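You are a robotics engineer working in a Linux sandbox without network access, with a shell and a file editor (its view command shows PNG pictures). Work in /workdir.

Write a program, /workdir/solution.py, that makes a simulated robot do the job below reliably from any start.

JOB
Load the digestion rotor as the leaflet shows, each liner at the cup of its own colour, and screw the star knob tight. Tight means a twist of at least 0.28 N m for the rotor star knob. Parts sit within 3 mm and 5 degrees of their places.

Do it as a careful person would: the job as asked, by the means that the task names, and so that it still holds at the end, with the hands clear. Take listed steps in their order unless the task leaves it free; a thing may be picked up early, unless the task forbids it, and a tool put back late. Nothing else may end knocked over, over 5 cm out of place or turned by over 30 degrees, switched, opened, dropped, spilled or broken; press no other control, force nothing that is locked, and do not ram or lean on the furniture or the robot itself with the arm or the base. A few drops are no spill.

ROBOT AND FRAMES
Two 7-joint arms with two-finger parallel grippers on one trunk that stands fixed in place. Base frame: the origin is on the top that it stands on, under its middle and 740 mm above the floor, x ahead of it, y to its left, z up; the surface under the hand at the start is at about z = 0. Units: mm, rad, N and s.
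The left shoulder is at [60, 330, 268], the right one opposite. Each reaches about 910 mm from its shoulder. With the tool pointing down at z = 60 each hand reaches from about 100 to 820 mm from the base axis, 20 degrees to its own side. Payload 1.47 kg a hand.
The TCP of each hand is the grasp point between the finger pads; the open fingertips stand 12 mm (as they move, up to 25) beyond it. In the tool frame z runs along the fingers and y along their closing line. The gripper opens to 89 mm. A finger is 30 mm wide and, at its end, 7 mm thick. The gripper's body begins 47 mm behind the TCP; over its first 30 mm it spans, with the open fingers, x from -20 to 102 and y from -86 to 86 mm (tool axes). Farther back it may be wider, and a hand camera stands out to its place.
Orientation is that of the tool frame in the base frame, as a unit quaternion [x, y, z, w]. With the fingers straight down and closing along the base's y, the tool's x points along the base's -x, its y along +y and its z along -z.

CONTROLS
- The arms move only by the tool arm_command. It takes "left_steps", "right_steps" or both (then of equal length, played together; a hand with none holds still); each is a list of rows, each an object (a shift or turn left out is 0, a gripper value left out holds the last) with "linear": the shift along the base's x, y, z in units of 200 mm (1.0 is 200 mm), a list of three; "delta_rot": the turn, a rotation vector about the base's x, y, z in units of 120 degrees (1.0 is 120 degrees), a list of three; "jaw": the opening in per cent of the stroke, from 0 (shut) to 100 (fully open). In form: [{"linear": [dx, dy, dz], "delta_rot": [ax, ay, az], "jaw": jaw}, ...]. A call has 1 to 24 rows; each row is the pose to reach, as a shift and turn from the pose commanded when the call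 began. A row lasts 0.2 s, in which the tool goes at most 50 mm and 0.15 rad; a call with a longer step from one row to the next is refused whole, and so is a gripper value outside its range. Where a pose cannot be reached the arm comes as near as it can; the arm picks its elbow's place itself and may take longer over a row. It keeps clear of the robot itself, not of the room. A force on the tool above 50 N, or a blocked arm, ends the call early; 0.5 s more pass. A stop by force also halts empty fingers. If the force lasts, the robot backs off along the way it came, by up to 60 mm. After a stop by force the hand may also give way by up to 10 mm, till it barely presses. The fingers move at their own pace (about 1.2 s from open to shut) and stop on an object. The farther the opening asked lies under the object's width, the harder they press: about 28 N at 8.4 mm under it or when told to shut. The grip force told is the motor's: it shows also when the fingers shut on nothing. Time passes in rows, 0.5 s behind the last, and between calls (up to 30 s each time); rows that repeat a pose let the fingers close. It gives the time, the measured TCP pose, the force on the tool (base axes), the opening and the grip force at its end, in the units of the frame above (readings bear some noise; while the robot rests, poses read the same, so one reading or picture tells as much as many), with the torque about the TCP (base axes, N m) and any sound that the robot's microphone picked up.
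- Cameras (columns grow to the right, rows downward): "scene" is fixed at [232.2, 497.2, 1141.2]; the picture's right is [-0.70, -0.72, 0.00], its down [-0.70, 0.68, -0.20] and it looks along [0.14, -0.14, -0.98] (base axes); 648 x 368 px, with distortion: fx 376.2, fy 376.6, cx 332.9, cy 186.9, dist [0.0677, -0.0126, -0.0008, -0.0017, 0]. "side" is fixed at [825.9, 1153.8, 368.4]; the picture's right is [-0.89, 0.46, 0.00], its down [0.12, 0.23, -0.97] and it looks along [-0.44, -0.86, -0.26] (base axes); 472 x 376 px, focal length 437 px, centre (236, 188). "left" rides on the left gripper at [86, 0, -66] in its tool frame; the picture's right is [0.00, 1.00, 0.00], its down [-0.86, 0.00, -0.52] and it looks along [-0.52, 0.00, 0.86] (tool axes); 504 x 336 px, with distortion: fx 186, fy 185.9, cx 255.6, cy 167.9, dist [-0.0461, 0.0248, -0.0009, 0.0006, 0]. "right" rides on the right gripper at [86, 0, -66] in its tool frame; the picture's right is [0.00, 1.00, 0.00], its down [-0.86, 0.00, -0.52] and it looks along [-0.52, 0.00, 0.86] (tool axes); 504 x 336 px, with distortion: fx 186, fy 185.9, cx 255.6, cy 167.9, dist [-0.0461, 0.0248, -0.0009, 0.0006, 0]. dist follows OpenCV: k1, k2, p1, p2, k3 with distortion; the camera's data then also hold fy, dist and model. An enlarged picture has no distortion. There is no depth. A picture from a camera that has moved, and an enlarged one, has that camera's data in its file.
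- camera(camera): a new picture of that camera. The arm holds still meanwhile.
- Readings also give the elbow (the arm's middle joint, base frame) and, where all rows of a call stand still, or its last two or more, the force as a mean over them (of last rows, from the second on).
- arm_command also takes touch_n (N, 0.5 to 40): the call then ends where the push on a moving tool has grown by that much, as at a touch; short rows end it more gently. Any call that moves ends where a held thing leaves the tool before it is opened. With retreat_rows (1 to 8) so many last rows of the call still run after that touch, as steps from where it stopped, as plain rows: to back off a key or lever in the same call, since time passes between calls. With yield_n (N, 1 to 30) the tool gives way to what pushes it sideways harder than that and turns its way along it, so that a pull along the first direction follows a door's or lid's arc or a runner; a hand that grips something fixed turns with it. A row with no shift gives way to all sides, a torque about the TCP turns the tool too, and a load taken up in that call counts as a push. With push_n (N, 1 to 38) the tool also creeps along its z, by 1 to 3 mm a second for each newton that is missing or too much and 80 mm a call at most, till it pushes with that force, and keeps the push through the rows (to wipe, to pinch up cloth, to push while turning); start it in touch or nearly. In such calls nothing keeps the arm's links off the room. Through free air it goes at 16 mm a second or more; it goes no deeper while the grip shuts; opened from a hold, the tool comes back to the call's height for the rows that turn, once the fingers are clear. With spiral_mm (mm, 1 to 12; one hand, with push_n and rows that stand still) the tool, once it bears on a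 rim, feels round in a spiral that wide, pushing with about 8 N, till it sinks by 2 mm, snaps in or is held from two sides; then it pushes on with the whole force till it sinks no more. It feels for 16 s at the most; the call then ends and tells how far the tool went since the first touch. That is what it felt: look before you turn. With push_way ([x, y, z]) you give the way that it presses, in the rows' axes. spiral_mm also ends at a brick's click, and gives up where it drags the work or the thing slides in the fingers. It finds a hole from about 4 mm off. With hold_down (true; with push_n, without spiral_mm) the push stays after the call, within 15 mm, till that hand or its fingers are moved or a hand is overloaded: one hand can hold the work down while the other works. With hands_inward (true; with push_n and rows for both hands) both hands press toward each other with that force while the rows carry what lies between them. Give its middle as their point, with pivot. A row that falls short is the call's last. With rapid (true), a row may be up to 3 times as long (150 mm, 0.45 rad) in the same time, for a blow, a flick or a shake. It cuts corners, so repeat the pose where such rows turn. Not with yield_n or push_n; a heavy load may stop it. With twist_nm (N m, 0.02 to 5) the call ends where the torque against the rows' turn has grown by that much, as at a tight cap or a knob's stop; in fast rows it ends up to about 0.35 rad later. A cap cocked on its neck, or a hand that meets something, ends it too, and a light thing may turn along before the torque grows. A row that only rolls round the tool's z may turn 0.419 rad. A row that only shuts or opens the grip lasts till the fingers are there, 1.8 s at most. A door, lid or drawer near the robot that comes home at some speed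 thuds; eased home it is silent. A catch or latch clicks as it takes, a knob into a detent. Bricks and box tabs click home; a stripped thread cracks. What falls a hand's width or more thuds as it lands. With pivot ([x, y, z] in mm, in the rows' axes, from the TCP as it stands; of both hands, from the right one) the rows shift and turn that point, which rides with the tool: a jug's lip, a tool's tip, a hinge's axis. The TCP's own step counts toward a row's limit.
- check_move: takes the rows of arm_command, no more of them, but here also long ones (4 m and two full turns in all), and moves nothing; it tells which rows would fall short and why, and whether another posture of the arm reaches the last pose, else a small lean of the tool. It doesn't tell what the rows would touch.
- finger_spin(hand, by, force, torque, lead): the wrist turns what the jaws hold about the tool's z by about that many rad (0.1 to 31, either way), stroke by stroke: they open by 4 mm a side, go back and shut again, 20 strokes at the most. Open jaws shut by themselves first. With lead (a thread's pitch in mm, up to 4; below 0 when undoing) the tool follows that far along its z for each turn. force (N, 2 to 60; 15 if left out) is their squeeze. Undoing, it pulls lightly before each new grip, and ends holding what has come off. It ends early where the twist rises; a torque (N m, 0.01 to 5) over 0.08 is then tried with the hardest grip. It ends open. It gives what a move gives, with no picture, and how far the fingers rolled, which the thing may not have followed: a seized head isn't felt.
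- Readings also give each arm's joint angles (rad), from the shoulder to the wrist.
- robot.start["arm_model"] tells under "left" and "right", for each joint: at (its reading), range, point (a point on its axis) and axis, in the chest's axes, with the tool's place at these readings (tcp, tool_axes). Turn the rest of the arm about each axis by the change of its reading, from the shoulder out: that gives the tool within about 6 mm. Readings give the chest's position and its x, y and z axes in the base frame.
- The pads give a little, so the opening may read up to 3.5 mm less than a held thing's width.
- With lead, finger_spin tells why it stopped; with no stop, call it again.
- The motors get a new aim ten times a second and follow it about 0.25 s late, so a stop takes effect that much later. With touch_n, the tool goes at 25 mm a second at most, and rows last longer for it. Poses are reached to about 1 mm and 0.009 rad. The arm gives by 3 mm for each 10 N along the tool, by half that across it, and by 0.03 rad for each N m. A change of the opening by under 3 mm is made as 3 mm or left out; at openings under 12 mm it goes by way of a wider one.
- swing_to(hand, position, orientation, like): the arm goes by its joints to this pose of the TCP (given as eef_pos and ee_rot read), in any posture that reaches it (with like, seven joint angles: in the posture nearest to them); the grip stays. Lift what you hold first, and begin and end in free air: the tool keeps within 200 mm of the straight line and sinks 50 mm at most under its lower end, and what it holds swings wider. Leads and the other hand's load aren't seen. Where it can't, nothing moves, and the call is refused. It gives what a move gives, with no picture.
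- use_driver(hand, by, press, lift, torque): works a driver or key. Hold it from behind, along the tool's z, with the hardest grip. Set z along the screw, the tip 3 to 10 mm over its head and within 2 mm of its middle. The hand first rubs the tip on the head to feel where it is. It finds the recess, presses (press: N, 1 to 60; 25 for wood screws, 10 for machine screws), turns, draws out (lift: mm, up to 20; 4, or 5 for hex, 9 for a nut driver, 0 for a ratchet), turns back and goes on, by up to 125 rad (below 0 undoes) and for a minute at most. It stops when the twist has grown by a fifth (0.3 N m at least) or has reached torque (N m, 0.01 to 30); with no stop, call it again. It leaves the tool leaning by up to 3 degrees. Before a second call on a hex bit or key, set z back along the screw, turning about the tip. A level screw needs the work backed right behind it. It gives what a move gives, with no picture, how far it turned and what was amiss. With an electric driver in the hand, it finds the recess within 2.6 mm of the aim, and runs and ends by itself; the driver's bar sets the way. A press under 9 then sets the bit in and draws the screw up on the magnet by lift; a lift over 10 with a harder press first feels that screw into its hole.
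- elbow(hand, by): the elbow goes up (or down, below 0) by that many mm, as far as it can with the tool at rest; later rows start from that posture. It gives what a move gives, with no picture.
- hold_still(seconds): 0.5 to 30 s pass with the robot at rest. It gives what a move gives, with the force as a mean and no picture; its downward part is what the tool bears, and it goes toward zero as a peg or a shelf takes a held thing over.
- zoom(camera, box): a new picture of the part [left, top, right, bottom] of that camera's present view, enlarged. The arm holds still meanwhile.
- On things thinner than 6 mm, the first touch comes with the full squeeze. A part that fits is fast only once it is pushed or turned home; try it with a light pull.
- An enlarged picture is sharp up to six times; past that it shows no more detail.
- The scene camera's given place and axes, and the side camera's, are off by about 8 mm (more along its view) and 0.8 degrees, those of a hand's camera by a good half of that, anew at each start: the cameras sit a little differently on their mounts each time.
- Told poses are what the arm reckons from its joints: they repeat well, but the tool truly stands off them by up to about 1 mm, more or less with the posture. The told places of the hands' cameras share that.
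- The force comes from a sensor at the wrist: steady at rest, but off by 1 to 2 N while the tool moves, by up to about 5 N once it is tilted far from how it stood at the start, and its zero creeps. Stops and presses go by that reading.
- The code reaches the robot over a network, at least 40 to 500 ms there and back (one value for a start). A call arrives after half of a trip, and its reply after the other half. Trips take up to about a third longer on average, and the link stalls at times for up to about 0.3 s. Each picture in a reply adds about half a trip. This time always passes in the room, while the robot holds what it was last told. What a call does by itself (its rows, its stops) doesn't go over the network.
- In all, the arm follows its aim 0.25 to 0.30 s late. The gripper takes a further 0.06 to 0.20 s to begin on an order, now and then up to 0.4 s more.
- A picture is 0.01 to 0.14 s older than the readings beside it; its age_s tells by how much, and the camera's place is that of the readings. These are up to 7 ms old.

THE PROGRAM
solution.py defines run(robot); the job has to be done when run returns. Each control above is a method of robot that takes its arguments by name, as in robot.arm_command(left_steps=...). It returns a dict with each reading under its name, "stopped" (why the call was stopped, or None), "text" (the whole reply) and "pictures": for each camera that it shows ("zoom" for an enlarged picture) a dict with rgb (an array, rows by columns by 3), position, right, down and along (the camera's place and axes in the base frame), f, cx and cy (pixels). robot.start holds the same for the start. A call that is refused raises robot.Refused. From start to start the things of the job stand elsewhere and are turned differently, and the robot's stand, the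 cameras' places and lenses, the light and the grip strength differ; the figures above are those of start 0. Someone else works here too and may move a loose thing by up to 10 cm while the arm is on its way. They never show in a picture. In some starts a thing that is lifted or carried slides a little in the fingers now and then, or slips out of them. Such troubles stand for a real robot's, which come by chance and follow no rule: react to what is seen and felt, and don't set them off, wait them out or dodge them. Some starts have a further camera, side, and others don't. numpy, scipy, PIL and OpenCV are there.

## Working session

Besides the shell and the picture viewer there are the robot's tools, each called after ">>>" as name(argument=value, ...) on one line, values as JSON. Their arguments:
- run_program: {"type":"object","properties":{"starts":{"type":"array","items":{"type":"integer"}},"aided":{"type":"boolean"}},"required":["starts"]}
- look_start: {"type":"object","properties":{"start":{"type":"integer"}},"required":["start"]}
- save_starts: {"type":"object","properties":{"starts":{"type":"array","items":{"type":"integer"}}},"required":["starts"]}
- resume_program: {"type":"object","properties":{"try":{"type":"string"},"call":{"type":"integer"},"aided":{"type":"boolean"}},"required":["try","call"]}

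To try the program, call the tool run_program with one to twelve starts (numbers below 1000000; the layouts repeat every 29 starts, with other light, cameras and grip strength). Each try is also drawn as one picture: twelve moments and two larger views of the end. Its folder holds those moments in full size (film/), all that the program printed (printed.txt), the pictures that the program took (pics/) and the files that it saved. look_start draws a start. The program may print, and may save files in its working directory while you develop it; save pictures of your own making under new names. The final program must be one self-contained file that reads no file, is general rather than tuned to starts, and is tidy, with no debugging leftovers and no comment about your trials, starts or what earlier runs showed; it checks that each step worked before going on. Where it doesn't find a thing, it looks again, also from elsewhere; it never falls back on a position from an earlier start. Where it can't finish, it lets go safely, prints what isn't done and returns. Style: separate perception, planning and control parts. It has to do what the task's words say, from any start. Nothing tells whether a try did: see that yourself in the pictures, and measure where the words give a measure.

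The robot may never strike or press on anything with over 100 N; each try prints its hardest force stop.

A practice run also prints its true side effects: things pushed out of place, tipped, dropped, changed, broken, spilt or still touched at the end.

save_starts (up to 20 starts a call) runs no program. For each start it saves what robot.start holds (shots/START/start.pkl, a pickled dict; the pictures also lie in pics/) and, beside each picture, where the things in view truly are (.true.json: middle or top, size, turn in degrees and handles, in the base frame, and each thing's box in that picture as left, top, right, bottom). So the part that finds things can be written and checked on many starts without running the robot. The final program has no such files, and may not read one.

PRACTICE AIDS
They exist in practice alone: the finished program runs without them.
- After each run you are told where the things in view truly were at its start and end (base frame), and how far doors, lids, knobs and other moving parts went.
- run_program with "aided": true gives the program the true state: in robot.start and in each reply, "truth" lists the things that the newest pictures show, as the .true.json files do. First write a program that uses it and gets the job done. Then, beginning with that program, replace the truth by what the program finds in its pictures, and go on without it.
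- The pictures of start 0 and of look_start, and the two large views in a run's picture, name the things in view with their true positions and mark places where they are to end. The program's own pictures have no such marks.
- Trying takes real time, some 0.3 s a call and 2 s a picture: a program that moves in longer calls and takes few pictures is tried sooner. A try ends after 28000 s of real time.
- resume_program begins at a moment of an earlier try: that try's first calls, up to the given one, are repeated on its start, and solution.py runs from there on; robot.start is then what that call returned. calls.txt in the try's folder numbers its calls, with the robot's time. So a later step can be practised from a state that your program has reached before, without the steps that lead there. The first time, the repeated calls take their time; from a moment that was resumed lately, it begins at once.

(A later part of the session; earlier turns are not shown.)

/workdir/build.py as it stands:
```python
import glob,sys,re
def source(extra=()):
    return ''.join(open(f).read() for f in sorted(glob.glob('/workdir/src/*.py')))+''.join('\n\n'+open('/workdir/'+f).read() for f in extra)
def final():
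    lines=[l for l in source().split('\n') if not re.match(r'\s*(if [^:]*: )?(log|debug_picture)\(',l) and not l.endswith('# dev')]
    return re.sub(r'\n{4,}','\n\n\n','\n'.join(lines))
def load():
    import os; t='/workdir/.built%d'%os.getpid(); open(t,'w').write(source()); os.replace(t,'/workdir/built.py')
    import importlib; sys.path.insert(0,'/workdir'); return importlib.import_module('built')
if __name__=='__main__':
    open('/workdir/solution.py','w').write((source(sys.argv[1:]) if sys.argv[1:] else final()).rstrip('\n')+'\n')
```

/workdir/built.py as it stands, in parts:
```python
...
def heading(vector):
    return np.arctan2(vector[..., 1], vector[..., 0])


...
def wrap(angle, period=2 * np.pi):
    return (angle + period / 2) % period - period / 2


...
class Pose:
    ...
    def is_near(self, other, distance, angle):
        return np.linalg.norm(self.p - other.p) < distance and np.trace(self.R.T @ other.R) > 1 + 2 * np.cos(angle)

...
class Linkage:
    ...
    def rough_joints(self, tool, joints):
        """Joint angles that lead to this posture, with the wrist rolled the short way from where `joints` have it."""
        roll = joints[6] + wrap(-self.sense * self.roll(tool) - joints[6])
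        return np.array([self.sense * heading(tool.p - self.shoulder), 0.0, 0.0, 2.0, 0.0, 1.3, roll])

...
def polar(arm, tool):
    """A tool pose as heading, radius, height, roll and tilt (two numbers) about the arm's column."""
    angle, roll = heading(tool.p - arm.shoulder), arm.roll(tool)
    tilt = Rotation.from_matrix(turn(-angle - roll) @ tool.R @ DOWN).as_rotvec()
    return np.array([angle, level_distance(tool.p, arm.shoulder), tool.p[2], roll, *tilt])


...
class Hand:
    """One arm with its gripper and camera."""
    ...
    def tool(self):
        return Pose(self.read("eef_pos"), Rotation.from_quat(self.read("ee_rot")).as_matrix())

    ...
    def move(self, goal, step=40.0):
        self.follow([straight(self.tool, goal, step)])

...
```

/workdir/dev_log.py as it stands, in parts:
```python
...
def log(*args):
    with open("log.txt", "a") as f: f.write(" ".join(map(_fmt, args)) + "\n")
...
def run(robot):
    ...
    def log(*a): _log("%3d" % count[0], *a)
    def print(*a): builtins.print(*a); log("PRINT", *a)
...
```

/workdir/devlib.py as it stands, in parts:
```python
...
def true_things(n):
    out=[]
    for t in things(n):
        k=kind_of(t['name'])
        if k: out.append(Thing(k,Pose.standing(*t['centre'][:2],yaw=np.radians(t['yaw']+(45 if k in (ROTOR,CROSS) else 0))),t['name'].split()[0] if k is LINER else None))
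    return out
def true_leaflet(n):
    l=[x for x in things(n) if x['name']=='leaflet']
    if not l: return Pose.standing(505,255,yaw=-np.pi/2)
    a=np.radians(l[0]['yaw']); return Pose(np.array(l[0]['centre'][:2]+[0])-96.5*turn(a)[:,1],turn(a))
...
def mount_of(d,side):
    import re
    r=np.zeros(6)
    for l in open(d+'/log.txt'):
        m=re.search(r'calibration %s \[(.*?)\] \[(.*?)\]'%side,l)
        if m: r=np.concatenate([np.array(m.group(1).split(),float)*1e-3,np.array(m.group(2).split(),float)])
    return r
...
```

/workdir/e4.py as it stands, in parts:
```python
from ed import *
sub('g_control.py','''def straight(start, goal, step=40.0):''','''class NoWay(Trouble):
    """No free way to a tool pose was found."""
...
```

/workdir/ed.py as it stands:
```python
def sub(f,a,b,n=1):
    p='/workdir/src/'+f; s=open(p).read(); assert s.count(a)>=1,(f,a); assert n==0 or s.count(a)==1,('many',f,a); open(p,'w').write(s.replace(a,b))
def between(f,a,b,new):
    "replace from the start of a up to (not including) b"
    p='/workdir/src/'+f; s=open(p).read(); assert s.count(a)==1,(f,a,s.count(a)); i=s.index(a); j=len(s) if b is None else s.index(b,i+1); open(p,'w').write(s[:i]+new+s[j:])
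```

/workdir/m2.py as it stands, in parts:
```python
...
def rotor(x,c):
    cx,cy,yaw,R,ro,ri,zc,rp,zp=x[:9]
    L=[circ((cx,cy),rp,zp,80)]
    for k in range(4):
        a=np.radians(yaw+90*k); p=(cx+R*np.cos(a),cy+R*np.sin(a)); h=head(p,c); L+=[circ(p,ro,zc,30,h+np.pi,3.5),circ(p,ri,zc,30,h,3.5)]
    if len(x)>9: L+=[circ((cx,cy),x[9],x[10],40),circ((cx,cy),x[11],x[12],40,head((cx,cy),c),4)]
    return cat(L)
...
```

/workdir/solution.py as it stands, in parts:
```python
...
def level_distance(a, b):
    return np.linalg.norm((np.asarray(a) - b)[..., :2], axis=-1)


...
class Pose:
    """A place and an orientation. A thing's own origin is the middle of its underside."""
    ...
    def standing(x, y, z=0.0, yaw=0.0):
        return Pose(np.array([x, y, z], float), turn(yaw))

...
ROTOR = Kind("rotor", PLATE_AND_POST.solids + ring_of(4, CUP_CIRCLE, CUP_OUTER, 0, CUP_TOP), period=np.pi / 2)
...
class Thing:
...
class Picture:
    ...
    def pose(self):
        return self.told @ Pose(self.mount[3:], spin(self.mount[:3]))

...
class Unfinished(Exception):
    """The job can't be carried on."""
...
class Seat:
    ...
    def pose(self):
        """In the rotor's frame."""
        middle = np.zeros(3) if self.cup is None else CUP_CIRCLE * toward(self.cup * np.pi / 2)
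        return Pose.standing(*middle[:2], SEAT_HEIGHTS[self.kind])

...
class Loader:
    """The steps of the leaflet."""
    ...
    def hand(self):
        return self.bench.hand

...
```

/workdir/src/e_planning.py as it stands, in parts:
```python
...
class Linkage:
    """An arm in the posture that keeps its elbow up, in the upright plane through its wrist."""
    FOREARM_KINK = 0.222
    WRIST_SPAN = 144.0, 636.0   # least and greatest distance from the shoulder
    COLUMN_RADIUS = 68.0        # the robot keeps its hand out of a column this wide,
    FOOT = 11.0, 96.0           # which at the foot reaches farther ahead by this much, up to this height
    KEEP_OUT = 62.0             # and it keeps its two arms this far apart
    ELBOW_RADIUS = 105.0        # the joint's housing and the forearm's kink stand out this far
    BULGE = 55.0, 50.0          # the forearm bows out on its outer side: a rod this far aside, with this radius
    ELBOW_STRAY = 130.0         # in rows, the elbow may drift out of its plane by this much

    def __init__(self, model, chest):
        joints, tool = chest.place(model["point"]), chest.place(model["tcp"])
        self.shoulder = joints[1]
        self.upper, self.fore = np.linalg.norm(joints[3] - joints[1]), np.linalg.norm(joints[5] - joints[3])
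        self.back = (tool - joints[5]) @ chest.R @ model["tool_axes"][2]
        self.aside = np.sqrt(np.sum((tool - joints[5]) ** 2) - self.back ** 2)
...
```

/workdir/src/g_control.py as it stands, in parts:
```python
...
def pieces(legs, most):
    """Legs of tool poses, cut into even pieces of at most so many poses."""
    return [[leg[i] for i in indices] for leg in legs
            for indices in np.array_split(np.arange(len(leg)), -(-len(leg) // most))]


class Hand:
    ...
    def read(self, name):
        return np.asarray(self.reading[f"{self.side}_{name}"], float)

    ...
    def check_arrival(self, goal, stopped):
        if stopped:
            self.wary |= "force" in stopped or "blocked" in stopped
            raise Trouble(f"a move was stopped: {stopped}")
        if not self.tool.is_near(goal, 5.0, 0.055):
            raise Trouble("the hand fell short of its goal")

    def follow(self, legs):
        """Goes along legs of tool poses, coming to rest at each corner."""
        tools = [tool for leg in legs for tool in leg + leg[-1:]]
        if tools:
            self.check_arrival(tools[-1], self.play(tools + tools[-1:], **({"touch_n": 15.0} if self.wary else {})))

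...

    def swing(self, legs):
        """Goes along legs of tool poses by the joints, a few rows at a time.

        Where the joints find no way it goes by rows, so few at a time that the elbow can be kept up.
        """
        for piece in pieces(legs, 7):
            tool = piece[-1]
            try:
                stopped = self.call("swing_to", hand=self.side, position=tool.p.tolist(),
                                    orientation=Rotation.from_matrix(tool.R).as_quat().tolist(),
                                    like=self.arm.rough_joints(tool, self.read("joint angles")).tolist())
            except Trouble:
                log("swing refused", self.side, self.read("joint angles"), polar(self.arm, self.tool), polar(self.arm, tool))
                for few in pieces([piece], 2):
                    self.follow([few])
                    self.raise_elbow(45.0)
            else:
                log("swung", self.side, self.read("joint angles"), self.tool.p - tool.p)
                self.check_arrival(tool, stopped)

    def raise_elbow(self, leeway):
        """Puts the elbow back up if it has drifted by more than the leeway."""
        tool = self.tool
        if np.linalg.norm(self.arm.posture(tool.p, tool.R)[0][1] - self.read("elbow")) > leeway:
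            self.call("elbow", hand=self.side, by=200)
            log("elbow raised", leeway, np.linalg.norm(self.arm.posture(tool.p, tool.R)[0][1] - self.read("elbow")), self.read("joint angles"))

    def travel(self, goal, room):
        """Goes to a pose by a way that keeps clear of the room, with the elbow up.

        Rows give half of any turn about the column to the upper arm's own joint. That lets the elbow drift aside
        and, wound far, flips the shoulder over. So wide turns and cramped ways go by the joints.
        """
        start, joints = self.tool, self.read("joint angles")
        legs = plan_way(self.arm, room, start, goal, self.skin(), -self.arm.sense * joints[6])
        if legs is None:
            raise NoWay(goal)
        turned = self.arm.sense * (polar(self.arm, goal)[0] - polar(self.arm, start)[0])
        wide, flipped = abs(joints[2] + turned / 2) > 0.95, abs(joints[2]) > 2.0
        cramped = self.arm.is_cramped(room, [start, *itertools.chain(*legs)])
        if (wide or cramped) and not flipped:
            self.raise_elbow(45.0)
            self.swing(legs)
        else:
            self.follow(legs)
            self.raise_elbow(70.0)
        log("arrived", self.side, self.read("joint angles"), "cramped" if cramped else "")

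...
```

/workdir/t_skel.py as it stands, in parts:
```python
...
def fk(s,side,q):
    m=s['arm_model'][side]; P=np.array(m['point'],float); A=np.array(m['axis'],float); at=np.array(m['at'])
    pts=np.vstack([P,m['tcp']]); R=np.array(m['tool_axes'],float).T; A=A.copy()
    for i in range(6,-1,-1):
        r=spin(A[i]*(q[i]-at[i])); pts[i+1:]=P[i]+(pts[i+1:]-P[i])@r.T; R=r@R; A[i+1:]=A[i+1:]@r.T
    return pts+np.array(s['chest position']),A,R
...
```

```bash
cd /workdir && python3 - <<'EOF'
from ed import *
sub('e_planning.py', 'BULGE = 55.0, 50.0 ', 'BULGE = 60.0, 52.0 ')
EOF
cat > mk_resume3.py <<'EOF'
"""python3 mk_resume3.py RUNDIR CALL : goes on from a call before the first pick, all parts at their first places"""
import sys,re,subprocess
from devlib import *
d,call=sys.argv[1],int(sys.argv[2]); n=int(d.rstrip('/').split('start')[-1])
T=true_things(n); rotor=[t for t in T if t.kind is ROTOR][0]; L=true_leaflet(n)
mounts={s:mount_of(d,s).tolist() for s in ('left','right')}
open('dev_resume.py','w').write(f'''
_Bench = Bench
def Bench(robot):
    import pickle
    now = robot.start
    class R:
        Refused = robot.Refused
        start = pickle.load(open('/workdir/shots/{n}/start.pkl', 'rb'))
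        def __getattr__(self, k): return getattr(robot, k)
    b = _Bench(R())
    for h in b.hands:
        h.reading = now; h.mount[:] = {mounts}[h.side]; h.calibrated = bool(h.mount.any())
    b.rotor = Thing(ROTOR, Pose.standing(*{rotor.pose.p[:2].tolist()}, yaw={rotor.pose.yaw}))
    b.colours = ["green", "blue", "red", "yellow"]
    b.leaflet, b.doubt = Pose.standing(*{L.p[:2].tolist()}, yaw={L.yaw}), 6.0
    b.hands.sort(key=lambda hand: level_distance(hand.arm.shoulder, b.rotor.pose.p))
    b.hand, b.idle = b.hands
    b.loose = [Thing(globals()[k.upper()], Pose.standing(*p, yaw=y), c) for k, p, y, c in {[(t.kind.name,t.pose.p[:2].tolist(),float(t.pose.yaw),t.colour) for t in T if t.kind is not ROTOR]}]
    b.table = [t.pose.p for t in b.loose]
    b.survey = lambda: None
    return b
_load = Loader.load
def load(self, seat):
    if len(self.checked) >= 2: raise Unfinished("enough")
    _load(self, seat)
Loader.load = load
''')
subprocess.run(['python3','build.py','dev_log.py','dev_resume.py']+sys.argv[3:])
EOF
python3 mk_resume3.py runs/086_start382 78; tail -5 solution.py
```

```text
_load = Loader.load
def load(self, seat):
    if len(self.checked) >= 2: raise Unfinished("enough")
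    _load(self, seat)
Loader.load = load
```

>>> resume_program(try="runs/086_start382", call=78)

```text
start 382: the program ran to its end; ended at 237 s after 52 calls; force stops 0; side effects: none; picture: runs/089_start382/film.png
truly, at the start (base frame, mm): digestion rotor middle [273.0, 273.0, 84.0], turned -37.0 degrees; pressure sleeve middle [444.0, 191.0, 42.0], turned -41.0 degrees; red banded liner middle [299.0, -135.0, 52.0], turned 17.0 degrees; liner lid middle [495.0, 394.0, 14.0], turned 142.0 degrees; pressure sleeve middle [394.0, 420.0, 42.0], turned -157.0 degrees; yellow banded liner middle [230.0, 16.0, 52.0], turned -136.0 degrees; liner lid middle [414.0, 100.0, 14.0], turned 135.0 degrees; pressure sleeve middle [476.0, 303.0, 42.0], turned -126.0 degrees; green banded liner middle [341.0, 24.0, 52.0], turned 2.0 degrees; liner lid middle [366.0, 147.0, 14.0], turned -35.0 degrees; pressure sleeve middle [736.0, 240.0, 42.0], turned 134.0 degrees; blue banded liner middle [182.0, -25.0, 52.0], turned 49.0 degrees; liner lid middle [117.0, 193.0, 14.0], turned -104.0 degrees; rotor clamping cross middle [760.0, 418.0, 15.0], turned 116.0 degrees; rotor star knob middle [162.0, -134.0, 11.0], turned 6.0 degrees; leaflet middle [547.0, 14.0, 133.0], turned -137.0 degrees
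truly, at the end (base frame, mm): digestion rotor middle [273.0, 273.0, 84.0], turned -37.0 degrees; pressure sleeve middle [217.0, 266.0, 56.0], turned -102.0 degrees; red banded liner middle [299.0, -135.0, 52.0], turned 17.0 degrees; liner lid middle [495.0, 394.0, 14.0], turned 142.0 degrees; pressure sleeve middle [265.0, 329.0, 56.0], turned -102.0 degrees; yellow banded liner middle [230.0, 16.0, 52.0], turned -136.0 degrees; liner lid middle [414.0, 100.0, 14.0], turned 135.0 degrees; pressure sleeve middle [476.0, 303.0, 42.0], turned -126.0 degrees; green banded liner middle [341.0, 24.0, 52.0], turned 2.0 degrees; liner lid middle [366.0, 147.0, 14.0], turned -35.0 degrees; pressure sleeve middle [736.0, 240.0, 42.0], turned 134.0 degrees; blue banded liner middle [182.0, -25.0, 52.0], turned 49.0 degrees; liner lid middle [117.0, 193.0, 14.0], turned -104.0 degrees; rotor clamping cross middle [760.0, 418.0, 15.0], turned 116.0 degrees; rotor star knob middle [162.0, -134.0, 11.0], turned 6.0 degrees
Stopped because enough. Not done: sleeve at the yellow cup, sleeve at the green cup, liner at the red cup, liner at the blue cup, liner at the yellow cup, liner at the green cup, lid at the red cup, lid at the blue cup, lid at the yellow cup, lid at the green cup, cross, knob, tightening the knob.
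real 79 s, cpu 32 s, calls 52
```

```bash
cd /workdir && cut -c1-200 runs/089_start382/log.txt | grep -v " pic " | head -50
```

```text
  0 parts [[sleeve None [444.00 191.00]] [liner red [299.00 -135.00]] [lid None [495.00 394.00]] [sleeve None [394.00 420.00]] [liner yellow [230.00 16.00]] [lid None [414.00 100.00]] [sleeve None [47
  0 choice left -14.73 True
  2     [call 2 elbow] None 
  2 TEXT left hand out of reach, approached as far as the arm can: row 1
  2 elbow raised 45.00 50.69 [ 1.66 -0.2  -1.85  1.98 -0.13  1.63  0.14]
  3 swung left [ 0.48  0.26 -0.12  1.74 -0.02  1.67 -0.09] [ 0.2  -0.09 -0.09]
  3 arrived left [ 0.48  0.26 -0.12  1.74 -0.02  1.67 -0.09] 
  4 TEXT taken
  4 pick sleeve None [443.8  191.04   0.  ] moved [-0.2   0.04  0.  ] 0.94 [ -0.35 411.96  94.49  -0.11   0.     0.52  -0.  ]
  5 TEXT every row is in reach
  8 confirm sleeve 0.95 [-0.3   0.1  -0.38] 1.00
 10 confirm sleeve 0.91 [-0.56  0.1  -0.33] 1.00
 11 gripped 40.00 25.6 [0.3 0.1 0.4]
 13 put sleeve at the red cup 0.39 [ -0.41 172.33 108.93  -1.1    0.     0.52  -0.  ]
 14 arrived left [ 0.77 -0.78  0.09  2.55 -0.28  1.77 -0.7 ] 
 15 held 0.91 shift [-0.97 -0.04 -0.07] turn [-0.12  0.49 -0.  ] gap 40.00
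 15 measure rotor 0.56 shift [-0.07  0.47 -0.28] top [-0.07  0.47 -0.28] tilt 0.00
 17 held 0.87 shift [0.61 0.1  0.36] turn [ 0.13 -0.37  0.  ] gap 40.00
 17 measure rotor 0.69 shift [ 0.04  0.27 -0.15] top [ 0.05  0.27 -0.15] tilt 0.00
 17   off [ 0.08 -1.29 57.14] 0.52 [ 0.76 -0.72  0.08  2.83 -0.28  1.43 -0.61]
 20     [call 20 arm_command] stopped in row 12 (left hand): the force on the tool changed by as much as was asked; the commanded pose now lies on the row's line, as far along as the tool got 
 20 TEXT stopped in row 12 (left hand): the force on the tool changed by as much as was asked; the commanded pose now lies on the row's line, as far along as the tool got
 20   down True short 0.18 [-0.26  0.3   0.18] [0.  0.  1.1] 40.00
 23 measure sleeve 0.94 shift [-0.37 -1.12 -0.06] top [-0.01 -0.6  -0.06] tilt 0.18
 23   coloured True
 23   seated sleeve at the red cup [-0.38 -0.47 -0.05] 0.18
 23 choice left 11.52 True
 25 arrived left [ 0.15 -0.24 -0.38  2.37 -0.1   1.18 -0.03] 
 26 pick sleeve None [393.07 420.14   0.  ] moved [-0.93  0.14  0.  ] 0.91 [  0.26 346.13  66.08  -0.12  -0.     0.17   0.  ]
 30 confirm sleeve 0.94 [ 0.46  0.26 -0.47] 1.00
 32 confirm sleeve 0.94 [-0.32  0.07 -0.51] 1.00
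 33 gripped 40.00 25.2 [0.  0.2 0.4]
 35 put sleeve at the blue cup 14.32 [  0.   206.38  80.88   1.09   0.     0.17  -0.  ]
 36 arrived left [-0.02 -0.91 -0.11  2.67  0.06  1.47  0.99] 
 37 held 0.81 shift [-0.11  0.49 -0.15] turn [0.13 0.11 0.  ] gap 40.00
 37 measure rotor 0.86 shift [ 0.12 -1.54 -0.03] top [ 0.12 -1.54 -0.03] tilt 0.00
 39 held 0.84 shift [-0.16  0.08  0.15] turn [-0.01  0.1  -0.  ] gap 40.00
 39 measure rotor 0.85 shift [-0.27 -0.11 -0.02] top [-0.27 -0.11 -0.02] tilt 0.00
 39   off [-0.01  0.1  57.97] 0.20 [-0.02 -0.83 -0.13  2.95  0.06  1.11  0.96]
 42     [call 42 arm_command] stopped in row 12 (left hand): the force on the tool changed by as much as was asked; the commanded pose now lies on the row's line, as far along as the tool got 
 42   down True short -0.03 [-0.52 -0.11 -0.03] [-0.1  0.3  0.6] 40.00
 45 measure sleeve 0.98 shift [0.44 1.76 0.61] top [0.72 1.23 0.62] tilt 0.10
 45   coloured True
 45   seated sleeve at the blue cup [0.37 1.29 0.62] 0.10
 45 PRINT Stopped because enough. Not done: sleeve at the yellow cup, sleeve at the green cup, liner at the red cup, liner at the blue cup, liner at the yellow cup, liner at the green cup, lid at the 
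 48 swung left [-0.67 -0.66 -0.02  2.27  0.09  1.63  0.77] [ 0.35  0.69 -0.06]
 49 swung left [-1.25 -0.47  0.01  2.02  0.06  1.68  0.58] [-0.75 -0.12  0.38]
 50 swung left [-1.72 -0.29 -0.06  1.75  0.01  1.74  0.41] [ 1.98 -0.42  0.33]
 51 swung left [-2.2  -0.12 -0.08  1.47 -0.    1.82  0.21] [ 0.72 -0.39  0.36]
 52 swung left [-2.41  0.1  -0.43  1.12  0.04  1.93 -0.03] [1.16 1.09 0.3 ]
```

```bash
cd /workdir && cat > dev_x.py <<'EOF'
_best_plan = Loader.best_plan
def best_plan(self, seat, parts):
    near = [p for p in parts if level_distance(p.pose.p, np.array([394, 420, 0.])) < 20]
    return _best_plan(self, seat, near or parts)
Loader.best_plan = best_plan
_travel = Hand.travel
def travel(self, goal, room):
    if self.held is None and self.tool.is_near(goal, 40, 0.3): return self.move(goal)
    _travel(self, goal, room)
Hand.travel = travel
EOF
python3 mk_resume3.py runs/086_start382 78 dev_x.py
```

```text
(no output)
```

>>> resume_program(try="runs/086_start382", call=78)

```text
start 382: the program ran to its end; ended at 248 s after 83 calls; force stops 0; side effects: none; picture: runs/090_start382/film.png
truly, at the start (base frame, mm): digestion rotor middle [273.0, 273.0, 84.0], turned -37.0 degrees; pressure sleeve middle [444.0, 191.0, 42.0], turned -41.0 degrees; red banded liner middle [299.0, -135.0, 52.0], turned 17.0 degrees; liner lid middle [495.0, 394.0, 14.0], turned 142.0 degrees; pressure sleeve middle [394.0, 420.0, 42.0], turned -157.0 degrees; yellow banded liner middle [230.0, 16.0, 52.0], turned -136.0 degrees; liner lid middle [414.0, 100.0, 14.0], turned 135.0 degrees; pressure sleeve middle [476.0, 303.0, 42.0], turned -126.0 degrees; green banded liner middle [341.0, 24.0, 52.0], turned 2.0 degrees; liner lid middle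 [366.0, 147.0, 14.0], turned -35.0 degrees; pressure sleeve middle [736.0, 240.0, 42.0], turned 134.0 degrees; blue banded liner middle [182.0, -25.0, 52.0], turned 49.0 degrees; liner lid middle [117.0, 193.0, 14.0], turned -104.0 degrees; rotor clamping cross middle [760.0, 418.0, 15.0], turned 116.0 degrees; rotor star knob middle [162.0, -134.0, 11.0], turned 6.0 degrees; leaflet middle [547.0, 14.0, 133.0], turned -137.0 degrees
truly, at the end (base frame, mm): digestion rotor middle [273.0, 273.0, 84.0], turned -37.0 degrees; pressure sleeve middle [265.0, 329.0, 56.0], turned 48.0 degrees; red banded liner middle [299.0, -135.0, 52.0], turned 17.0 degrees; liner lid middle [495.0, 394.0, 14.0], turned 142.0 degrees; pressure sleeve middle [217.0, 265.0, 56.0], turned 108.0 degrees; yellow banded liner middle [230.0, 16.0, 52.0], turned -136.0 degrees; liner lid middle [414.0, 100.0, 14.0], turned 135.0 degrees; pressure sleeve middle [476.0, 303.0, 42.0], turned -126.0 degrees; green banded liner middle [341.0, 24.0, 52.0], turned 2.0 degrees; liner lid middle [366.0, 147.0, 14.0], turned -35.0 degrees; pressure sleeve middle [736.0, 240.0, 42.0], turned 134.0 degrees; blue banded liner middle [182.0, -25.0, 52.0], turned 49.0 degrees; liner lid middle [117.0, 193.0, 14.0], turned -104.0 degrees; rotor clamping cross middle [760.0, 418.0, 15.0], turned 116.0 degrees; rotor star knob middle [162.0, -134.0, 11.0], turned 6.0 degrees
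Stopped because enough. Not done: sleeve at the yellow cup, sleeve at the green cup, liner at the red cup, liner at the blue cup, liner at the yellow cup, liner at the green cup, lid at the red cup, lid at the blue cup, lid at the yellow cup, lid at the green cup, cross, knob, tightening the knob.
real 61 s, cpu 10 s, calls 83
```

```bash
cd /workdir && d=$(ls -d runs/*_start382 | tail -1); cut -c1-200 $d/log.txt | grep -v " pic " | head -36
```

```text
  0 parts [[sleeve None [444.00 191.00]] [liner red [299.00 -135.00]] [lid None [495.00 394.00]] [sleeve None [394.00 420.00]] [liner yellow [230.00 16.00]] [lid None [414.00 100.00]] [sleeve None [47
  0 choice left -14.73 True
  3 TEXT taken
  3 pick sleeve None [392.81 419.89   0.  ] moved [-1.19 -0.11  0.  ] 0.94 [  0.26 348.45  94.49  -0.12   0.     0.52  -0.  ]
  4 TEXT every row is in reach
  7 confirm sleeve 0.95 [-0.    0.08 -0.59] 1.00
  9 confirm sleeve 0.93 [-0.42  0.3  -0.82] 1.00
 10 gripped 40.00 25.7 [ 0.4  0.  -0.3]
 12 put sleeve at the red cup 0.63 [ -0.41 172.11 110.42  -1.11   0.     0.53  -0.  ]
 13 swing refused left [ 1.63 -0.17 -1.79  2.   -0.16  1.62  0.05] [  0.26 348.28 216.7   -0.12  -0.     0.52   0.  ] [  0.26 348.28 318.62  -0.12  -0.     0.52   0.  ]
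 16 swing refused left [ 1.47 -0.01 -1.69  1.76 -0.05  1.9  -0.09] [  0.26 347.83 318.8   -0.12  -0.     0.52   0.  ] [ -0.1  253.42 318.62  -0.65  -0.     0.52   0.  ]
 18     [call 18 elbow] None 
 18 TEXT left hand out of reach, approached as far as the arm can: row 1
 18 elbow raised 45.00 65.17 [ 1.81  0.26 -2.03  1.88  0.04  1.87 -0.4 ]
 20     [call 20 elbow] None 
 20 elbow raised 45.00 58.09 [ 2.38  0.29 -2.42  2.   -0.04  1.84 -0.47]
 22     [call 22 elbow] None 
 22 elbow raised 45.00 67.30 [ 2.69  0.39 -2.57  2.1  -0.08  1.82 -0.59]
 24     [call 24 elbow] None 
 24 elbow raised 45.00 67.54 [ 2.87  0.44 -2.66  2.16 -0.1   1.81 -0.64]
 25 swing refused left [ 2.87  0.44 -2.66  2.16 -0.1   1.81 -0.64] [ -0.1  253.22 318.5   -0.65  -0.01   0.52   0.  ] [ -0.41 172.11 318.62  -1.11   0.     0.53  -0.  ]
 27     [call 27 elbow] None 
 27 elbow raised 45.00 96.87 [ 2.99  0.59 -2.65  2.27 -0.1   1.79 -0.79]
 29     [call 29 elbow] None 
 29 elbow raised 45.00 156.84 [ 3.01  0.8  -2.58  2.36 -0.06  1.78 -1.04]
 31     [call 31 elbow] None 
 31 elbow raised 45.00 222.42 [ 3.06  1.02 -2.54  2.45 -0.    1.78 -1.3 ]
 32 swing refused left [ 3.06  1.02 -2.54  2.45 -0.    1.78 -1.3 ] [ -0.41 172.3  318.7   -1.11  -0.     0.53   0.  ] [ -0.41 172.11 278.62  -1.11   0.     0.53  -0.  ]
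 34     [call 34 elbow] None 
 34 elbow raised 45.00 233.14 [ 3.05  1.07 -2.48  2.56  0.06  1.7  -1.29]
 34 arrived left [ 3.05  1.07 -2.48  2.56  0.06  1.7  -1.29] 
 35 held 0.96 shift [ 0.58 -0.52  0.51] turn [-0.2  -0.33 -0.  ] gap 40.00
 35 measure rotor 0.53 shift [-0.34  0.5  -0.2 ] top [-0.34  0.5  -0.2 ] tilt 0.00
 37 held 0.90 shift [-0.45  0.42 -0.07] turn [0.02 0.35 0.  ] gap 40.00
 37 measure rotor 0.68 shift [ 0.01  0.22 -0.27] top [ 0.01  0.22 -0.27] tilt 0.00
 37   off [ 0.52  0.08 57.47] 0.38 [ 2.89  1.3  -2.12  2.81  0.45  1.53 -1.45]
```

```bash
cd /workdir && cat > t_wind.py <<'EOF'
from t_skel import *
import re
s=start(0)
rows=[]
for d in sorted(glob.glob('runs/0[78][0-9]_start*')):
    if not os.path.exists(d+'/joints.txt'): continue
    J={int(l.split()[0]):np.array(l.split()[1:],float) for l in open(d+'/joints.txt')}
    calls={int(l.split()[0]):l.split()[-1] for l in open(d+'/calls.txt') if l[0].isdigit()}
    ks=sorted(J)
    for a,b in zip(ks,ks[1:]):
        if calls.get(b)!='arm_command': continue
        for side,sl,sense in (('left',slice(0,7),-1),('right',slice(7,14),1)):
            qa,qb=J[a][sl],J[b][sl]
            if np.abs(qa-qb).max()<0.3: continue
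            pa,pb=fk(s,side,qa)[0],fk(s,side,qb)[0]
            turned=sense*wrap(heading(pb[7]-pb[1])-heading(pa[7]-pa[1]))
            rows.append((d,b,side,turned,qa,qb,level_distance(pa[7],pa[1]),level_distance(pb[7],pb[1])))
print(len(rows))
j3=np.array([abs(r[5][2]) for r in rows])
print('|j3| after rows',[(t,int((j3>t).sum())) for t in (0.6,0.8,1.0,1.2,1.4,1.6,2.0)])
T=np.array([r[3] for r in rows]); 
print('|turned|',[(t,int((abs(T)>t).sum())) for t in (0.3,0.6,0.8,1.0,1.2,1.4,1.6,2.0)])
for r in sorted(rows,key=lambda r:-abs(r[5][2]))[:32]:
    print(r[0][5:],r[1],r[2],'turned %.2f'%r[3],r[4][:3],'->',r[5][:3],'r %.0f %.0f'%r[6:8],'j7 %.1f %.1f'%(r[4][6],r[5][6]))
pickle.dump(rows,open('wind.pkl','wb'))
EOF
python3 t_wind.py
```

```text
4927
|j3| after rows [(0.6, 286), (0.8, 40), (1.0, 21), (1.2, 7), (1.4, 2), (1.6, 1), (2.0, 0)]
|turned| [(0.3, 1386), (0.6, 628), (0.8, 295), (1.0, 106), (1.2, 34), (1.4, 9), (1.6, 3), (2.0, 0)]
076_start340 659 right turned 0.00 [-0.82 -0.22  1.26] -> [-1.47 -0.41  1.9 ] r 441 441 j7 2.0 2.1
086_start382 77 left turned -1.59 [ 1.17 -1.22  0.07] -> [ 1.55 -0.79 -1.48] r 139 352 j7 2.1 0.6
076_start340 662 right turned 0.00 [-1.54 -0.52  1.98] -> [-0.86 -0.24  1.3 ] r 441 441 j7 2.1 2.0
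070_start343 344 left turned -0.19 [ 0.27 -0.6  -0.13] -> [ 0.93 -0.7  -1.27] r 358 371 j7 0.4 -1.4
076_start340 656 right turned 0.53 [-0.58  0.08 -0.04] -> [-0.82 -0.22  1.26] r 291 441 j7 0.3 2.0
070_start339 411 left turned 0.04 [-0.44 -1.08  0.64] -> [-0.83 -1.21  1.23] r 359 358 j7 -0.1 1.0
074_start333 233 right turned -0.02 [ 0.92 -0.7  -0.52] -> [ 1.37 -1.21 -1.22] r 359 358 j7 0.8 -0.9
080_start357 224 left turned 0.00 [ 2.3   0.38 -0.93] -> [ 2.49  0.11 -1.13] r 474 474 j7 -1.8 -1.6
080_start357 214 left turned 0.34 [ 1.87 -0.71 -0.85] -> [ 2.48  0.1  -1.11] r 331 475 j7 -0.6 -1.6
088_start382 73 left turned -0.99 [ 1.18 -1.21  0.07] -> [ 1.23  0.5  -1.11] r 139 415 j7 2.1 -0.2
080_start352 258 left turned 0.50 [-0.44  0.3   0.55] -> [ 0.17 -1.11  1.09] r 399 339 j7 0.7 1.1
070_start336 66 left turned -0.00 [-0.46  0.25  0.84] -> [-0.63  0.34  1.08] r 532 532 j7 2.3 1.0
080_start354 353 left turned 0.00 [0.13 0.24 0.95] -> [ 0.04 -0.26  1.06] r 398 399 j7 0.5 -0.0
070_start343 424 left turned -0.00 [0.56 0.35 0.84] -> [ 0.35 -0.04  1.06] r 434 434 j7 0.7 0.3
074_start340 185 right turned 0.14 [ 0.66 -0.63  0.08] -> [ 1.65 -0.48 -1.05] r 347 379 j7 0.5 -1.5
080_start356 64 left turned 0.00 [ 0.83  0.33 -0.78] -> [ 1.02  0.41 -1.04] r 550 550 j7 -0.9 0.5
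070_start339 400 left turned 0.00 [ 0.74  0.44 -0.92] -> [ 0.86  0.04 -1.04] r 270 269 j7 -0.0 0.3
070_start339 390 left turned -0.49 [ 0.38 -0.92  0.11] -> [ 0.83  0.04 -1.02] r 219 269 j7 2.1 0.3
080_start354 347 left turned -0.00 [ 0.12 -0.23  0.99] -> [0.08 0.21 1.01] r 399 399 j7 0.0 0.5
074_start333 279 right turned 0.07 [ 0.27 -0.57  0.01] -> [-0.45 -0.49  1.01] r 372 375 j7 -0.2 1.7
070_start343 414 left turned 1.02 [-0.03 -0.62  0.32] -> [ 0.4  -0.04  1.01] r 262 432 j7 0.1 0.3
080_start354 343 left turned 0.95 [-0.18 -0.72  0.3 ] -> [ 0.12 -0.24  0.98] r 278 396 j7 -0.4 0.0
077_start311 271 right turned 0.21 [ 0.41 -0.5   0.43] -> [ 0.27 -0.63  0.95] r 369 361 j7 0.4 1.2
070_start339 395 left turned 0.00 [ 0.83  0.04 -1.01] -> [ 0.76  0.36 -0.94] r 269 269 j7 0.3 0.0
080_start357 111 left turned 0.49 [ 0.58 -0.43  0.23] -> [0.74 0.1  0.93] r 374 470 j7 -0.2 2.2
080_start357 117 left turned 0.00 [0.9  0.48 0.78] -> [0.76 0.09 0.91] r 468 468 j7 2.5 2.2
088_start382 98 left turned -0.25 [ 0.89 -0.55 -0.68] -> [ 0.71 -0.37 -0.91] r 282 348 j7 -0.0 0.2
070_start343 418 left turned 0.00 [ 0.4  -0.02  1.01] -> [0.53 0.31 0.87] r 434 434 j7 0.3 0.7
070_start337 174 left turned 1.39 [-1.17 -0.15  0.18] -> [-0.64 -0.43  0.87] r 425 406 j7 1.2 1.9
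080_start357 537 left turned -0.00 [ 0.41 -0.61  0.68] -> [ 0.31 -0.26  0.86] r 301 301 j7 -0.2 -0.1
080_start357 213 left turned 0.58 [ 0.86 -0.78 -0.46] -> [ 1.87 -0.71 -0.85] r 340 331 j7 1.0 -0.6
070_start336 64 left turned 0.69 [-0.86 -0.71  0.3 ] -> [-0.46  0.25  0.84] r 283 532 j7 2.0 2.3
```

```bash
cd /workdir && python3 - <<'EOF'
from ed import *
between('g_control.py', '    def swing(self, legs):', '    def raise_elbow(self, leeway):', '''    def swing(self, legs, rows=7):
        """Goes along legs of tool poses by the joints, so many rows at a time.

        Where the joints find no way, it tries shorter pieces, and goes through these by rows if it must.
        """
        for piece in pieces(legs, rows):
            tool = piece[-1]
            try:
                stopped = self.call("swing_to", hand=self.side, position=tool.p.tolist(),
                                    orientation=Rotation.from_matrix(tool.R).as_quat().tolist(),
                                    like=self.arm.rough_joints(tool, self.read("joint angles")).tolist())
            except Trouble:
                log("swing refused", self.side, self.read("joint angles"), polar(self.arm, self.tool), polar(self.arm, tool))
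                if len(piece) > 1:
                    self.swing([piece], 1)
                else:
                    self.follow([piece])
                    self.raise_elbow(45.0)
            else:
                log("swung", self.side, self.read("joint angles"), self.tool.p - tool.p)
                self.check_arrival(tool, stopped)

''')
sub('g_control.py', '''        wide, flipped = abs(joints[2] + turned / 2) > 0.95, abs(joints[2]) > 2.0
''', '''        wide, flipped = max(abs(turned), abs(joints[2] + turned / 2)) > 0.95, abs(joints[2]) > 2.0
''')
sub('g_control.py', 'Rows give half of any turn about', 'Rows give half or more of any turn about')
EOF
sed -n '/def travel/,/def feel_down/p' src/g_control.py; python3 mk_resume3.py runs/086_start382 78 dev_x.py
```

```text
    def travel(self, goal, room):
        """Goes to a pose by a way that keeps clear of the room, with the elbow up.

        Rows give half or more of any turn about the column to the upper arm's own joint. That lets the elbow drift aside
        and, wound far, flips the shoulder over. So wide turns and cramped ways go by the joints.
        """
        start, joints = self.tool, self.read("joint angles")
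        legs = plan_way(self.arm, room, start, goal, self.skin(), -self.arm.sense * joints[6])
        if legs is None:
            raise NoWay(goal)
        turned = self.arm.sense * (polar(self.arm, goal)[0] - polar(self.arm, start)[0])
        wide, flipped = max(abs(turned), abs(joints[2] + turned / 2)) > 0.95, abs(joints[2]) > 2.0
        cramped = self.arm.is_cramped(room, [start, *itertools.chain(*legs)])
        if (wide or cramped) and not flipped:
            self.raise_elbow(45.0)
            self.swing(legs)
        else:
            self.follow(legs)
            self.raise_elbow(70.0)
        log("arrived", self.side, self.read("joint angles"), "cramped" if cramped else "")

    def feel_down(self, goal, edges=(), touch=4.0):
```

>>> resume_program(try="runs/086_start382", call=78)

```text
start 382: the program ran to its end; ended at 223 s after 61 calls; force stops 0; side effects: none; picture: runs/091_start382/film.png
truly, at the start (base frame, mm): digestion rotor middle [273.0, 273.0, 84.0], turned -37.0 degrees; pressure sleeve middle [444.0, 191.0, 42.0], turned -41.0 degrees; red banded liner middle [299.0, -135.0, 52.0], turned 17.0 degrees; liner lid middle [495.0, 394.0, 14.0], turned 142.0 degrees; pressure sleeve middle [394.0, 420.0, 42.0], turned -157.0 degrees; yellow banded liner middle [230.0, 16.0, 52.0], turned -136.0 degrees; liner lid middle [414.0, 100.0, 14.0], turned 135.0 degrees; pressure sleeve middle [476.0, 303.0, 42.0], turned -126.0 degrees; green banded liner middle [341.0, 24.0, 52.0], turned 2.0 degrees; liner lid middle [366.0, 147.0, 14.0], turned -35.0 degrees; pressure sleeve middle [736.0, 240.0, 42.0], turned 134.0 degrees; blue banded liner middle [182.0, -25.0, 52.0], turned 49.0 degrees; liner lid middle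 [117.0, 193.0, 14.0], turned -104.0 degrees; rotor clamping cross middle [760.0, 418.0, 15.0], turned 116.0 degrees; rotor star knob middle [162.0, -134.0, 11.0], turned 6.0 degrees; leaflet middle [547.0, 14.0, 133.0], turned -137.0 degrees
truly, at the end (base frame, mm): digestion rotor middle [273.0, 273.0, 84.0], turned -37.0 degrees; pressure sleeve middle [266.0, 329.0, 56.0], turned 48.0 degrees; red banded liner middle [299.0, -135.0, 52.0], turned 17.0 degrees; liner lid middle [495.0, 394.0, 14.0], turned 142.0 degrees; pressure sleeve middle [217.0, 265.0, 56.0], turned 113.0 degrees; yellow banded liner middle [230.0, 16.0, 52.0], turned -136.0 degrees; liner lid middle [414.0, 100.0, 14.0], turned 135.0 degrees; pressure sleeve middle [476.0, 303.0, 42.0], turned -126.0 degrees; green banded liner middle [341.0, 24.0, 52.0], turned 2.0 degrees; liner lid middle [366.0, 147.0, 14.0], turned -35.0 degrees; pressure sleeve middle [736.0, 240.0, 42.0], turned 134.0 degrees; blue banded liner middle [182.0, -25.0, 52.0], turned 49.0 degrees; liner lid middle [117.0, 193.0, 14.0], turned -104.0 degrees; rotor clamping cross middle [760.0, 418.0, 15.0], turned 116.0 degrees; rotor star knob middle [162.0, -134.0, 11.0], turned 6.0 degrees
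Stopped because enough. Not done: sleeve at the yellow cup, sleeve at the green cup, liner at the red cup, liner at the blue cup, liner at the yellow cup, liner at the green cup, lid at the red cup, lid at the blue cup, lid at the yellow cup, lid at the green cup, cross, knob, tightening the knob.
real 46 s, cpu 9 s, calls 61
```

```bash
cd /workdir && d=$(ls -d runs/*_start382 | tail -1); cut -c1-200 $d/log.txt | grep -v " pic " | sed -n 9,40p
```

```text
 12 put sleeve at the red cup 0.44 [ -0.41 172.23 109.4   -1.11  -0.     0.52   0.  ]
 13 swing refused left [ 1.63 -0.16 -1.8   2.01 -0.15  1.62  0.04] [  0.26 347.67 215.7   -0.12   0.     0.52  -0.  ] [  0.26 347.67 317.6   -0.12   0.     0.52  -0.  ]
 14 swing refused left [ 1.63 -0.16 -1.8   2.01 -0.15  1.62  0.04] [  0.26 347.67 215.7   -0.12   0.     0.52  -0.  ] [  0.26 347.67 249.67  -0.12   0.     0.52  -0.  ]
 16 swing refused left [ 1.56 -0.08 -1.75  1.94 -0.1   1.71 -0.02] [  0.26 347.57 249.8   -0.12   0.     0.52  -0.  ] [  0.26 347.67 283.63  -0.12   0.     0.52  -0.  ]
 18 swung left [ 0.64 -0.01 -0.87  1.77 -0.05  1.89 -0.09] [-0.1 -0.1  0.1]
 19 swung left [-0.28 -0.45  0.48  2.16 -0.1   1.8  -0.64] [-0.18 -0.47  0.2 ]
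 20 swung left [ 0.9  -0.76 -0.    2.43 -0.31  1.9  -0.66] [-0.12 -0.2   0.1 ]
 21 swung left [ 0.89 -0.77 -0.01  2.55 -0.31  1.8  -0.63] [ 0.38 -0.5  -0.2 ]
 21 arrived left [ 0.89 -0.77 -0.01  2.55 -0.31  1.8  -0.63] 
 22 held 0.95 shift [ 0.91  0.03 -0.34] turn [-0.04 -0.48 -0.  ] gap 39.60
 22 measure rotor 0.55 shift [-0.08  0.33 -0.33] top [-0.08  0.33 -0.33] tilt 0.00
 24 held 0.88 shift [-0.45 -0.29  0.37] turn [-0.15  0.29 -0.  ] gap 39.60
 24 measure rotor 0.68 shift [ 0.06  0.53 -0.08] top [ 0.06  0.53 -0.08] tilt 0.00
 24   off [-0.44 -0.67 57.69] 0.28 [ 0.88 -0.72 -0.03  2.83 -0.33  1.46 -0.55]
 27     [call 27 arm_command] stopped in row 11 (left hand): the force on the tool changed by as much as was asked; the commanded pose now lies on the row's line, as far along as the tool got 
 27 TEXT stopped in row 11 (left hand): the force on the tool changed by as much as was asked; the commanded pose now lies on the row's line, as far along as the tool got
 27   down True short 0.31 [-0.22 -0.13  0.31] [ 0.1 -0.1  1.2] 39.60
 30 measure sleeve 0.96 shift [-0.18 -1.01 -0.03] top [-0.27 -0.68 -0.03] tilt 0.14
 30   coloured True
 30   seated sleeve at the red cup [-0.84 -0.77 -0.01] 0.14
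 30 choice left 11.52 True
 32 arrived left [ 0.57 -0.02 -0.21  2.16 -0.03  1.18 -0.08] 
 33 pick sleeve None [444.13 190.93   0.  ] moved [ 0.13 -0.07  0.  ] 0.95 [ -0.35 409.66  66.08  -0.11   0.     0.17   0.  ]
 37 confirm sleeve 0.96 [ 0.11  0.01 -0.55] 1.00
 39 confirm sleeve 0.88 [-0.43  0.24 -0.32] 1.00
 40 gripped 40.00 25.7 [0.1 0.1 0.1]
 42 put sleeve at the blue cup 13.82 [  0.   206.53  80.11   1.09  -0.     0.17   0.  ]
 44     [call 44 elbow] None 
 44 TEXT left hand out of reach, approached as far as the arm can: row 1
 44 elbow raised 70.00 67.11 [ 0.12 -0.92 -0.2   2.67 -0.01  1.46  1.09]
 44 arrived left [ 0.12 -0.92 -0.2   2.67 -0.01  1.46  1.09] 
 45 held 0.86 shift [ 0.12 -0.19 -0.48] turn [-0.35 -0.15  0.  ] gap 40.00
```

```bash
cd /workdir && python3 - <<'EOF'
from ed import *
sub('g_control.py', '''        Rows give half or more of any turn about the column to the upper arm's own joint. That lets the elbow drift aside
        and, wound far, flips the shoulder over. So wide turns and cramped ways go by the joints.''', '''        Rows give half or more of any turn about the column to the upper arm's own joint. That lets the elbow drift
        aside and, wound far, flips the shoulder over. So wide turns and cramped ways go by the joints.''')
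EOF
grep -l "rotor is not where" runs/*/printed.txt | tr '\n' ' '; echo; grep -h "no longer where\|not where it was\|met something" runs/0[3-8]*/printed.txt | sed 's/ at the [a-z]* cup//' | sort | uniq -c | sort -rn; grep -n "def find_loaded_rotor" -A28 src/c_outline.py; grep -n "^def settle\b" -A40 src/c_outline.py
```

```text
runs/022_start13/printed.txt runs/026_start14/printed.txt runs/026_start21/printed.txt runs/066_start311/printed.txt runs/070_start344/printed.txt 
     39 lid: the part is no longer where it was
     29 sleeve: the part is no longer where it was
     11 liner: the part is no longer where it was
     11 knob: the part is no longer where it was
      9 sleeve: the fingers met something on the way down
      6 cross: the part is no longer where it was
      2 sleeve: the rotor is not where it was
238:def find_loaded_rotor(picture, rotor, riders, colours):
239-    """The rotor with these things on it, which may have been shifted and turned since it was last seen."""
240-    found = settle(picture, rotor, carried(rotor.pose, riders), 15.0)
241-    if found.score > 0.45:
242-        return found
243-    found = best_scoring([found, settle(picture, rotor, carried(rotor.pose, riders), 120.0, any_yaw=True)])
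244-    votes = np.zeros(4)
245-    for cup, centre in enumerate(CUP_CIRCLE * toward(np.arange(4) * np.pi / 2)):
246-        points = found.pose.place(arc((CUP_OUTER + CUP_INNER) / 2, CUP_TOP, 36, centre)[0])
247-        points = points[~hidden(points, picture.pose.p, carried(found.pose, riders))]
248-        hue, saturation = hue_and_saturation(sample(picture.rgb, picture.project(np.vstack([points, found.top]))))
249-        for colour in hue_gaps(hue[saturation > 0.4]).argmin(1):
250-            votes[(cup - colours.index(list(HUES)[colour])) % 4] += 1
251-    return replace(found, pose=found.pose @ Pose.standing(0, 0, yaw=votes.argmax() * np.pi / 2))
252-
253-
254-def find_held(picture, part, tool, others):
255-    """A held part. It may have slid down between the pads since it was last seen or, more seldom, have turned there."""
256-    closing = tool.R[:, 1]
257-    sideways = unit(np.cross(closing, UP))
258-    pads = Pose(tool.p, np.column_stack([sideways, closing, np.cross(sideways, closing)]))
259-    expected = max(len(outline(picture, part, others)[0]), 1)
260-
261-    def slid(part, reach, step):
262-        drops, sides = np.arange(-reach, reach + 0.1, step), np.arange(-1.5, 1.6, step)
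263-        shifts = np.array(list(itertools.product([0.0], sides, drops))) @ pads.R.T
264-        return part.shifted(shifts[outline_scores(picture, part, others, shifts, step).argmax()])
265-
266-    def merit(found):
127:def settle(picture, thing, others, reach, any_yaw=False):
128-    """The place of a thing with known height and tilt to about half a mm, from a guess within `reach`."""
129-    yaws = np.arange(0, thing.kind.period, 0.08) if any_yaw else np.linspace(-0.1, 0.1, 5)
130-    for step in (3.0, 1.5, 0.5)[int(reach < 10):]:
131-        turns = [turn(yaw) for yaw in (yaws if thing.kind.period or thing.toppled else [0])]
132-        thing = slide_to_fit(picture, thing, others, reach, step, turns)
133-        reach, yaws = step, np.linspace(-0.06, 0.06, 7)
134-    return thing
135-
136-
137-def settle_at_any_depth(picture, thing, others, reach, depth):
138-    """Like settle, for a camera whose distance from the thing is in doubt by `depth`."""
139-    ray = unit(thing.pose.p - picture.pose.p)
140-    return best_scoring(settle(picture, thing.shifted(shift * ray), others, reach)
141-                        for shift in np.arange(-depth, depth + 1, 3.0))
142-
143-
144-def nearest_edges(picture, thing, others, width):
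145-    """Outline points, each with the strongest edge within `width` mm of it, its normal, and pixels per mm."""
146-    points, tangents = outline(picture, thing, others)
147-    pixels, normals = edge_normals(picture, thing.pose, points, tangents)
148-    scale = picture.scale(thing.middle)
149-    half = max(round(width * scale), 2) + 1
150-    across = np.arange(-half, half + 0.1, 0.5)
151-    profiles = sample(picture.smooth(0.8), pixels[:, None] + across[None, :, None] * normals[:, None])
152-    slopes = np.linalg.norm(profiles[:, 2:] - profiles[:, :-2], axis=2)
153-    peak, rows = slopes[:, 1:-1].argmax(1) + 1, np.arange(len(points))
154-    before, at, after = slopes[rows, peak - 1], slopes[rows, peak], slopes[rows, peak + 1]
155-    offsets = across[peak + 1] + 0.25 * (before - after) / np.minimum(before - 2 * at + after, -1e-9)
156-    good = picture.inside(pixels, half + 1) & (at >= before) & (at >= after) & (at > 0.025)
157-    return points[good], (pixels + offsets[:, None] * normals)[good], normals[good], scale
158-
159-
160-def robust_solve(residuals, x, slack, softness, rounds):
161-    """Gauss-Newton steps on residuals in mm with outliers played down; x is drawn to 0 by its slack."""
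162-    for _ in range(rounds):
163-        r = residuals(x)
164-        if len(r) < 12:
165-            break
166-        jacobian = np.column_stack([(residuals(x + delta) - r) / 1e-4 for delta in 1e-4 * np.eye(len(x))])
167-        weights = 3.0 / (1 + (r / softness) ** 2)
```

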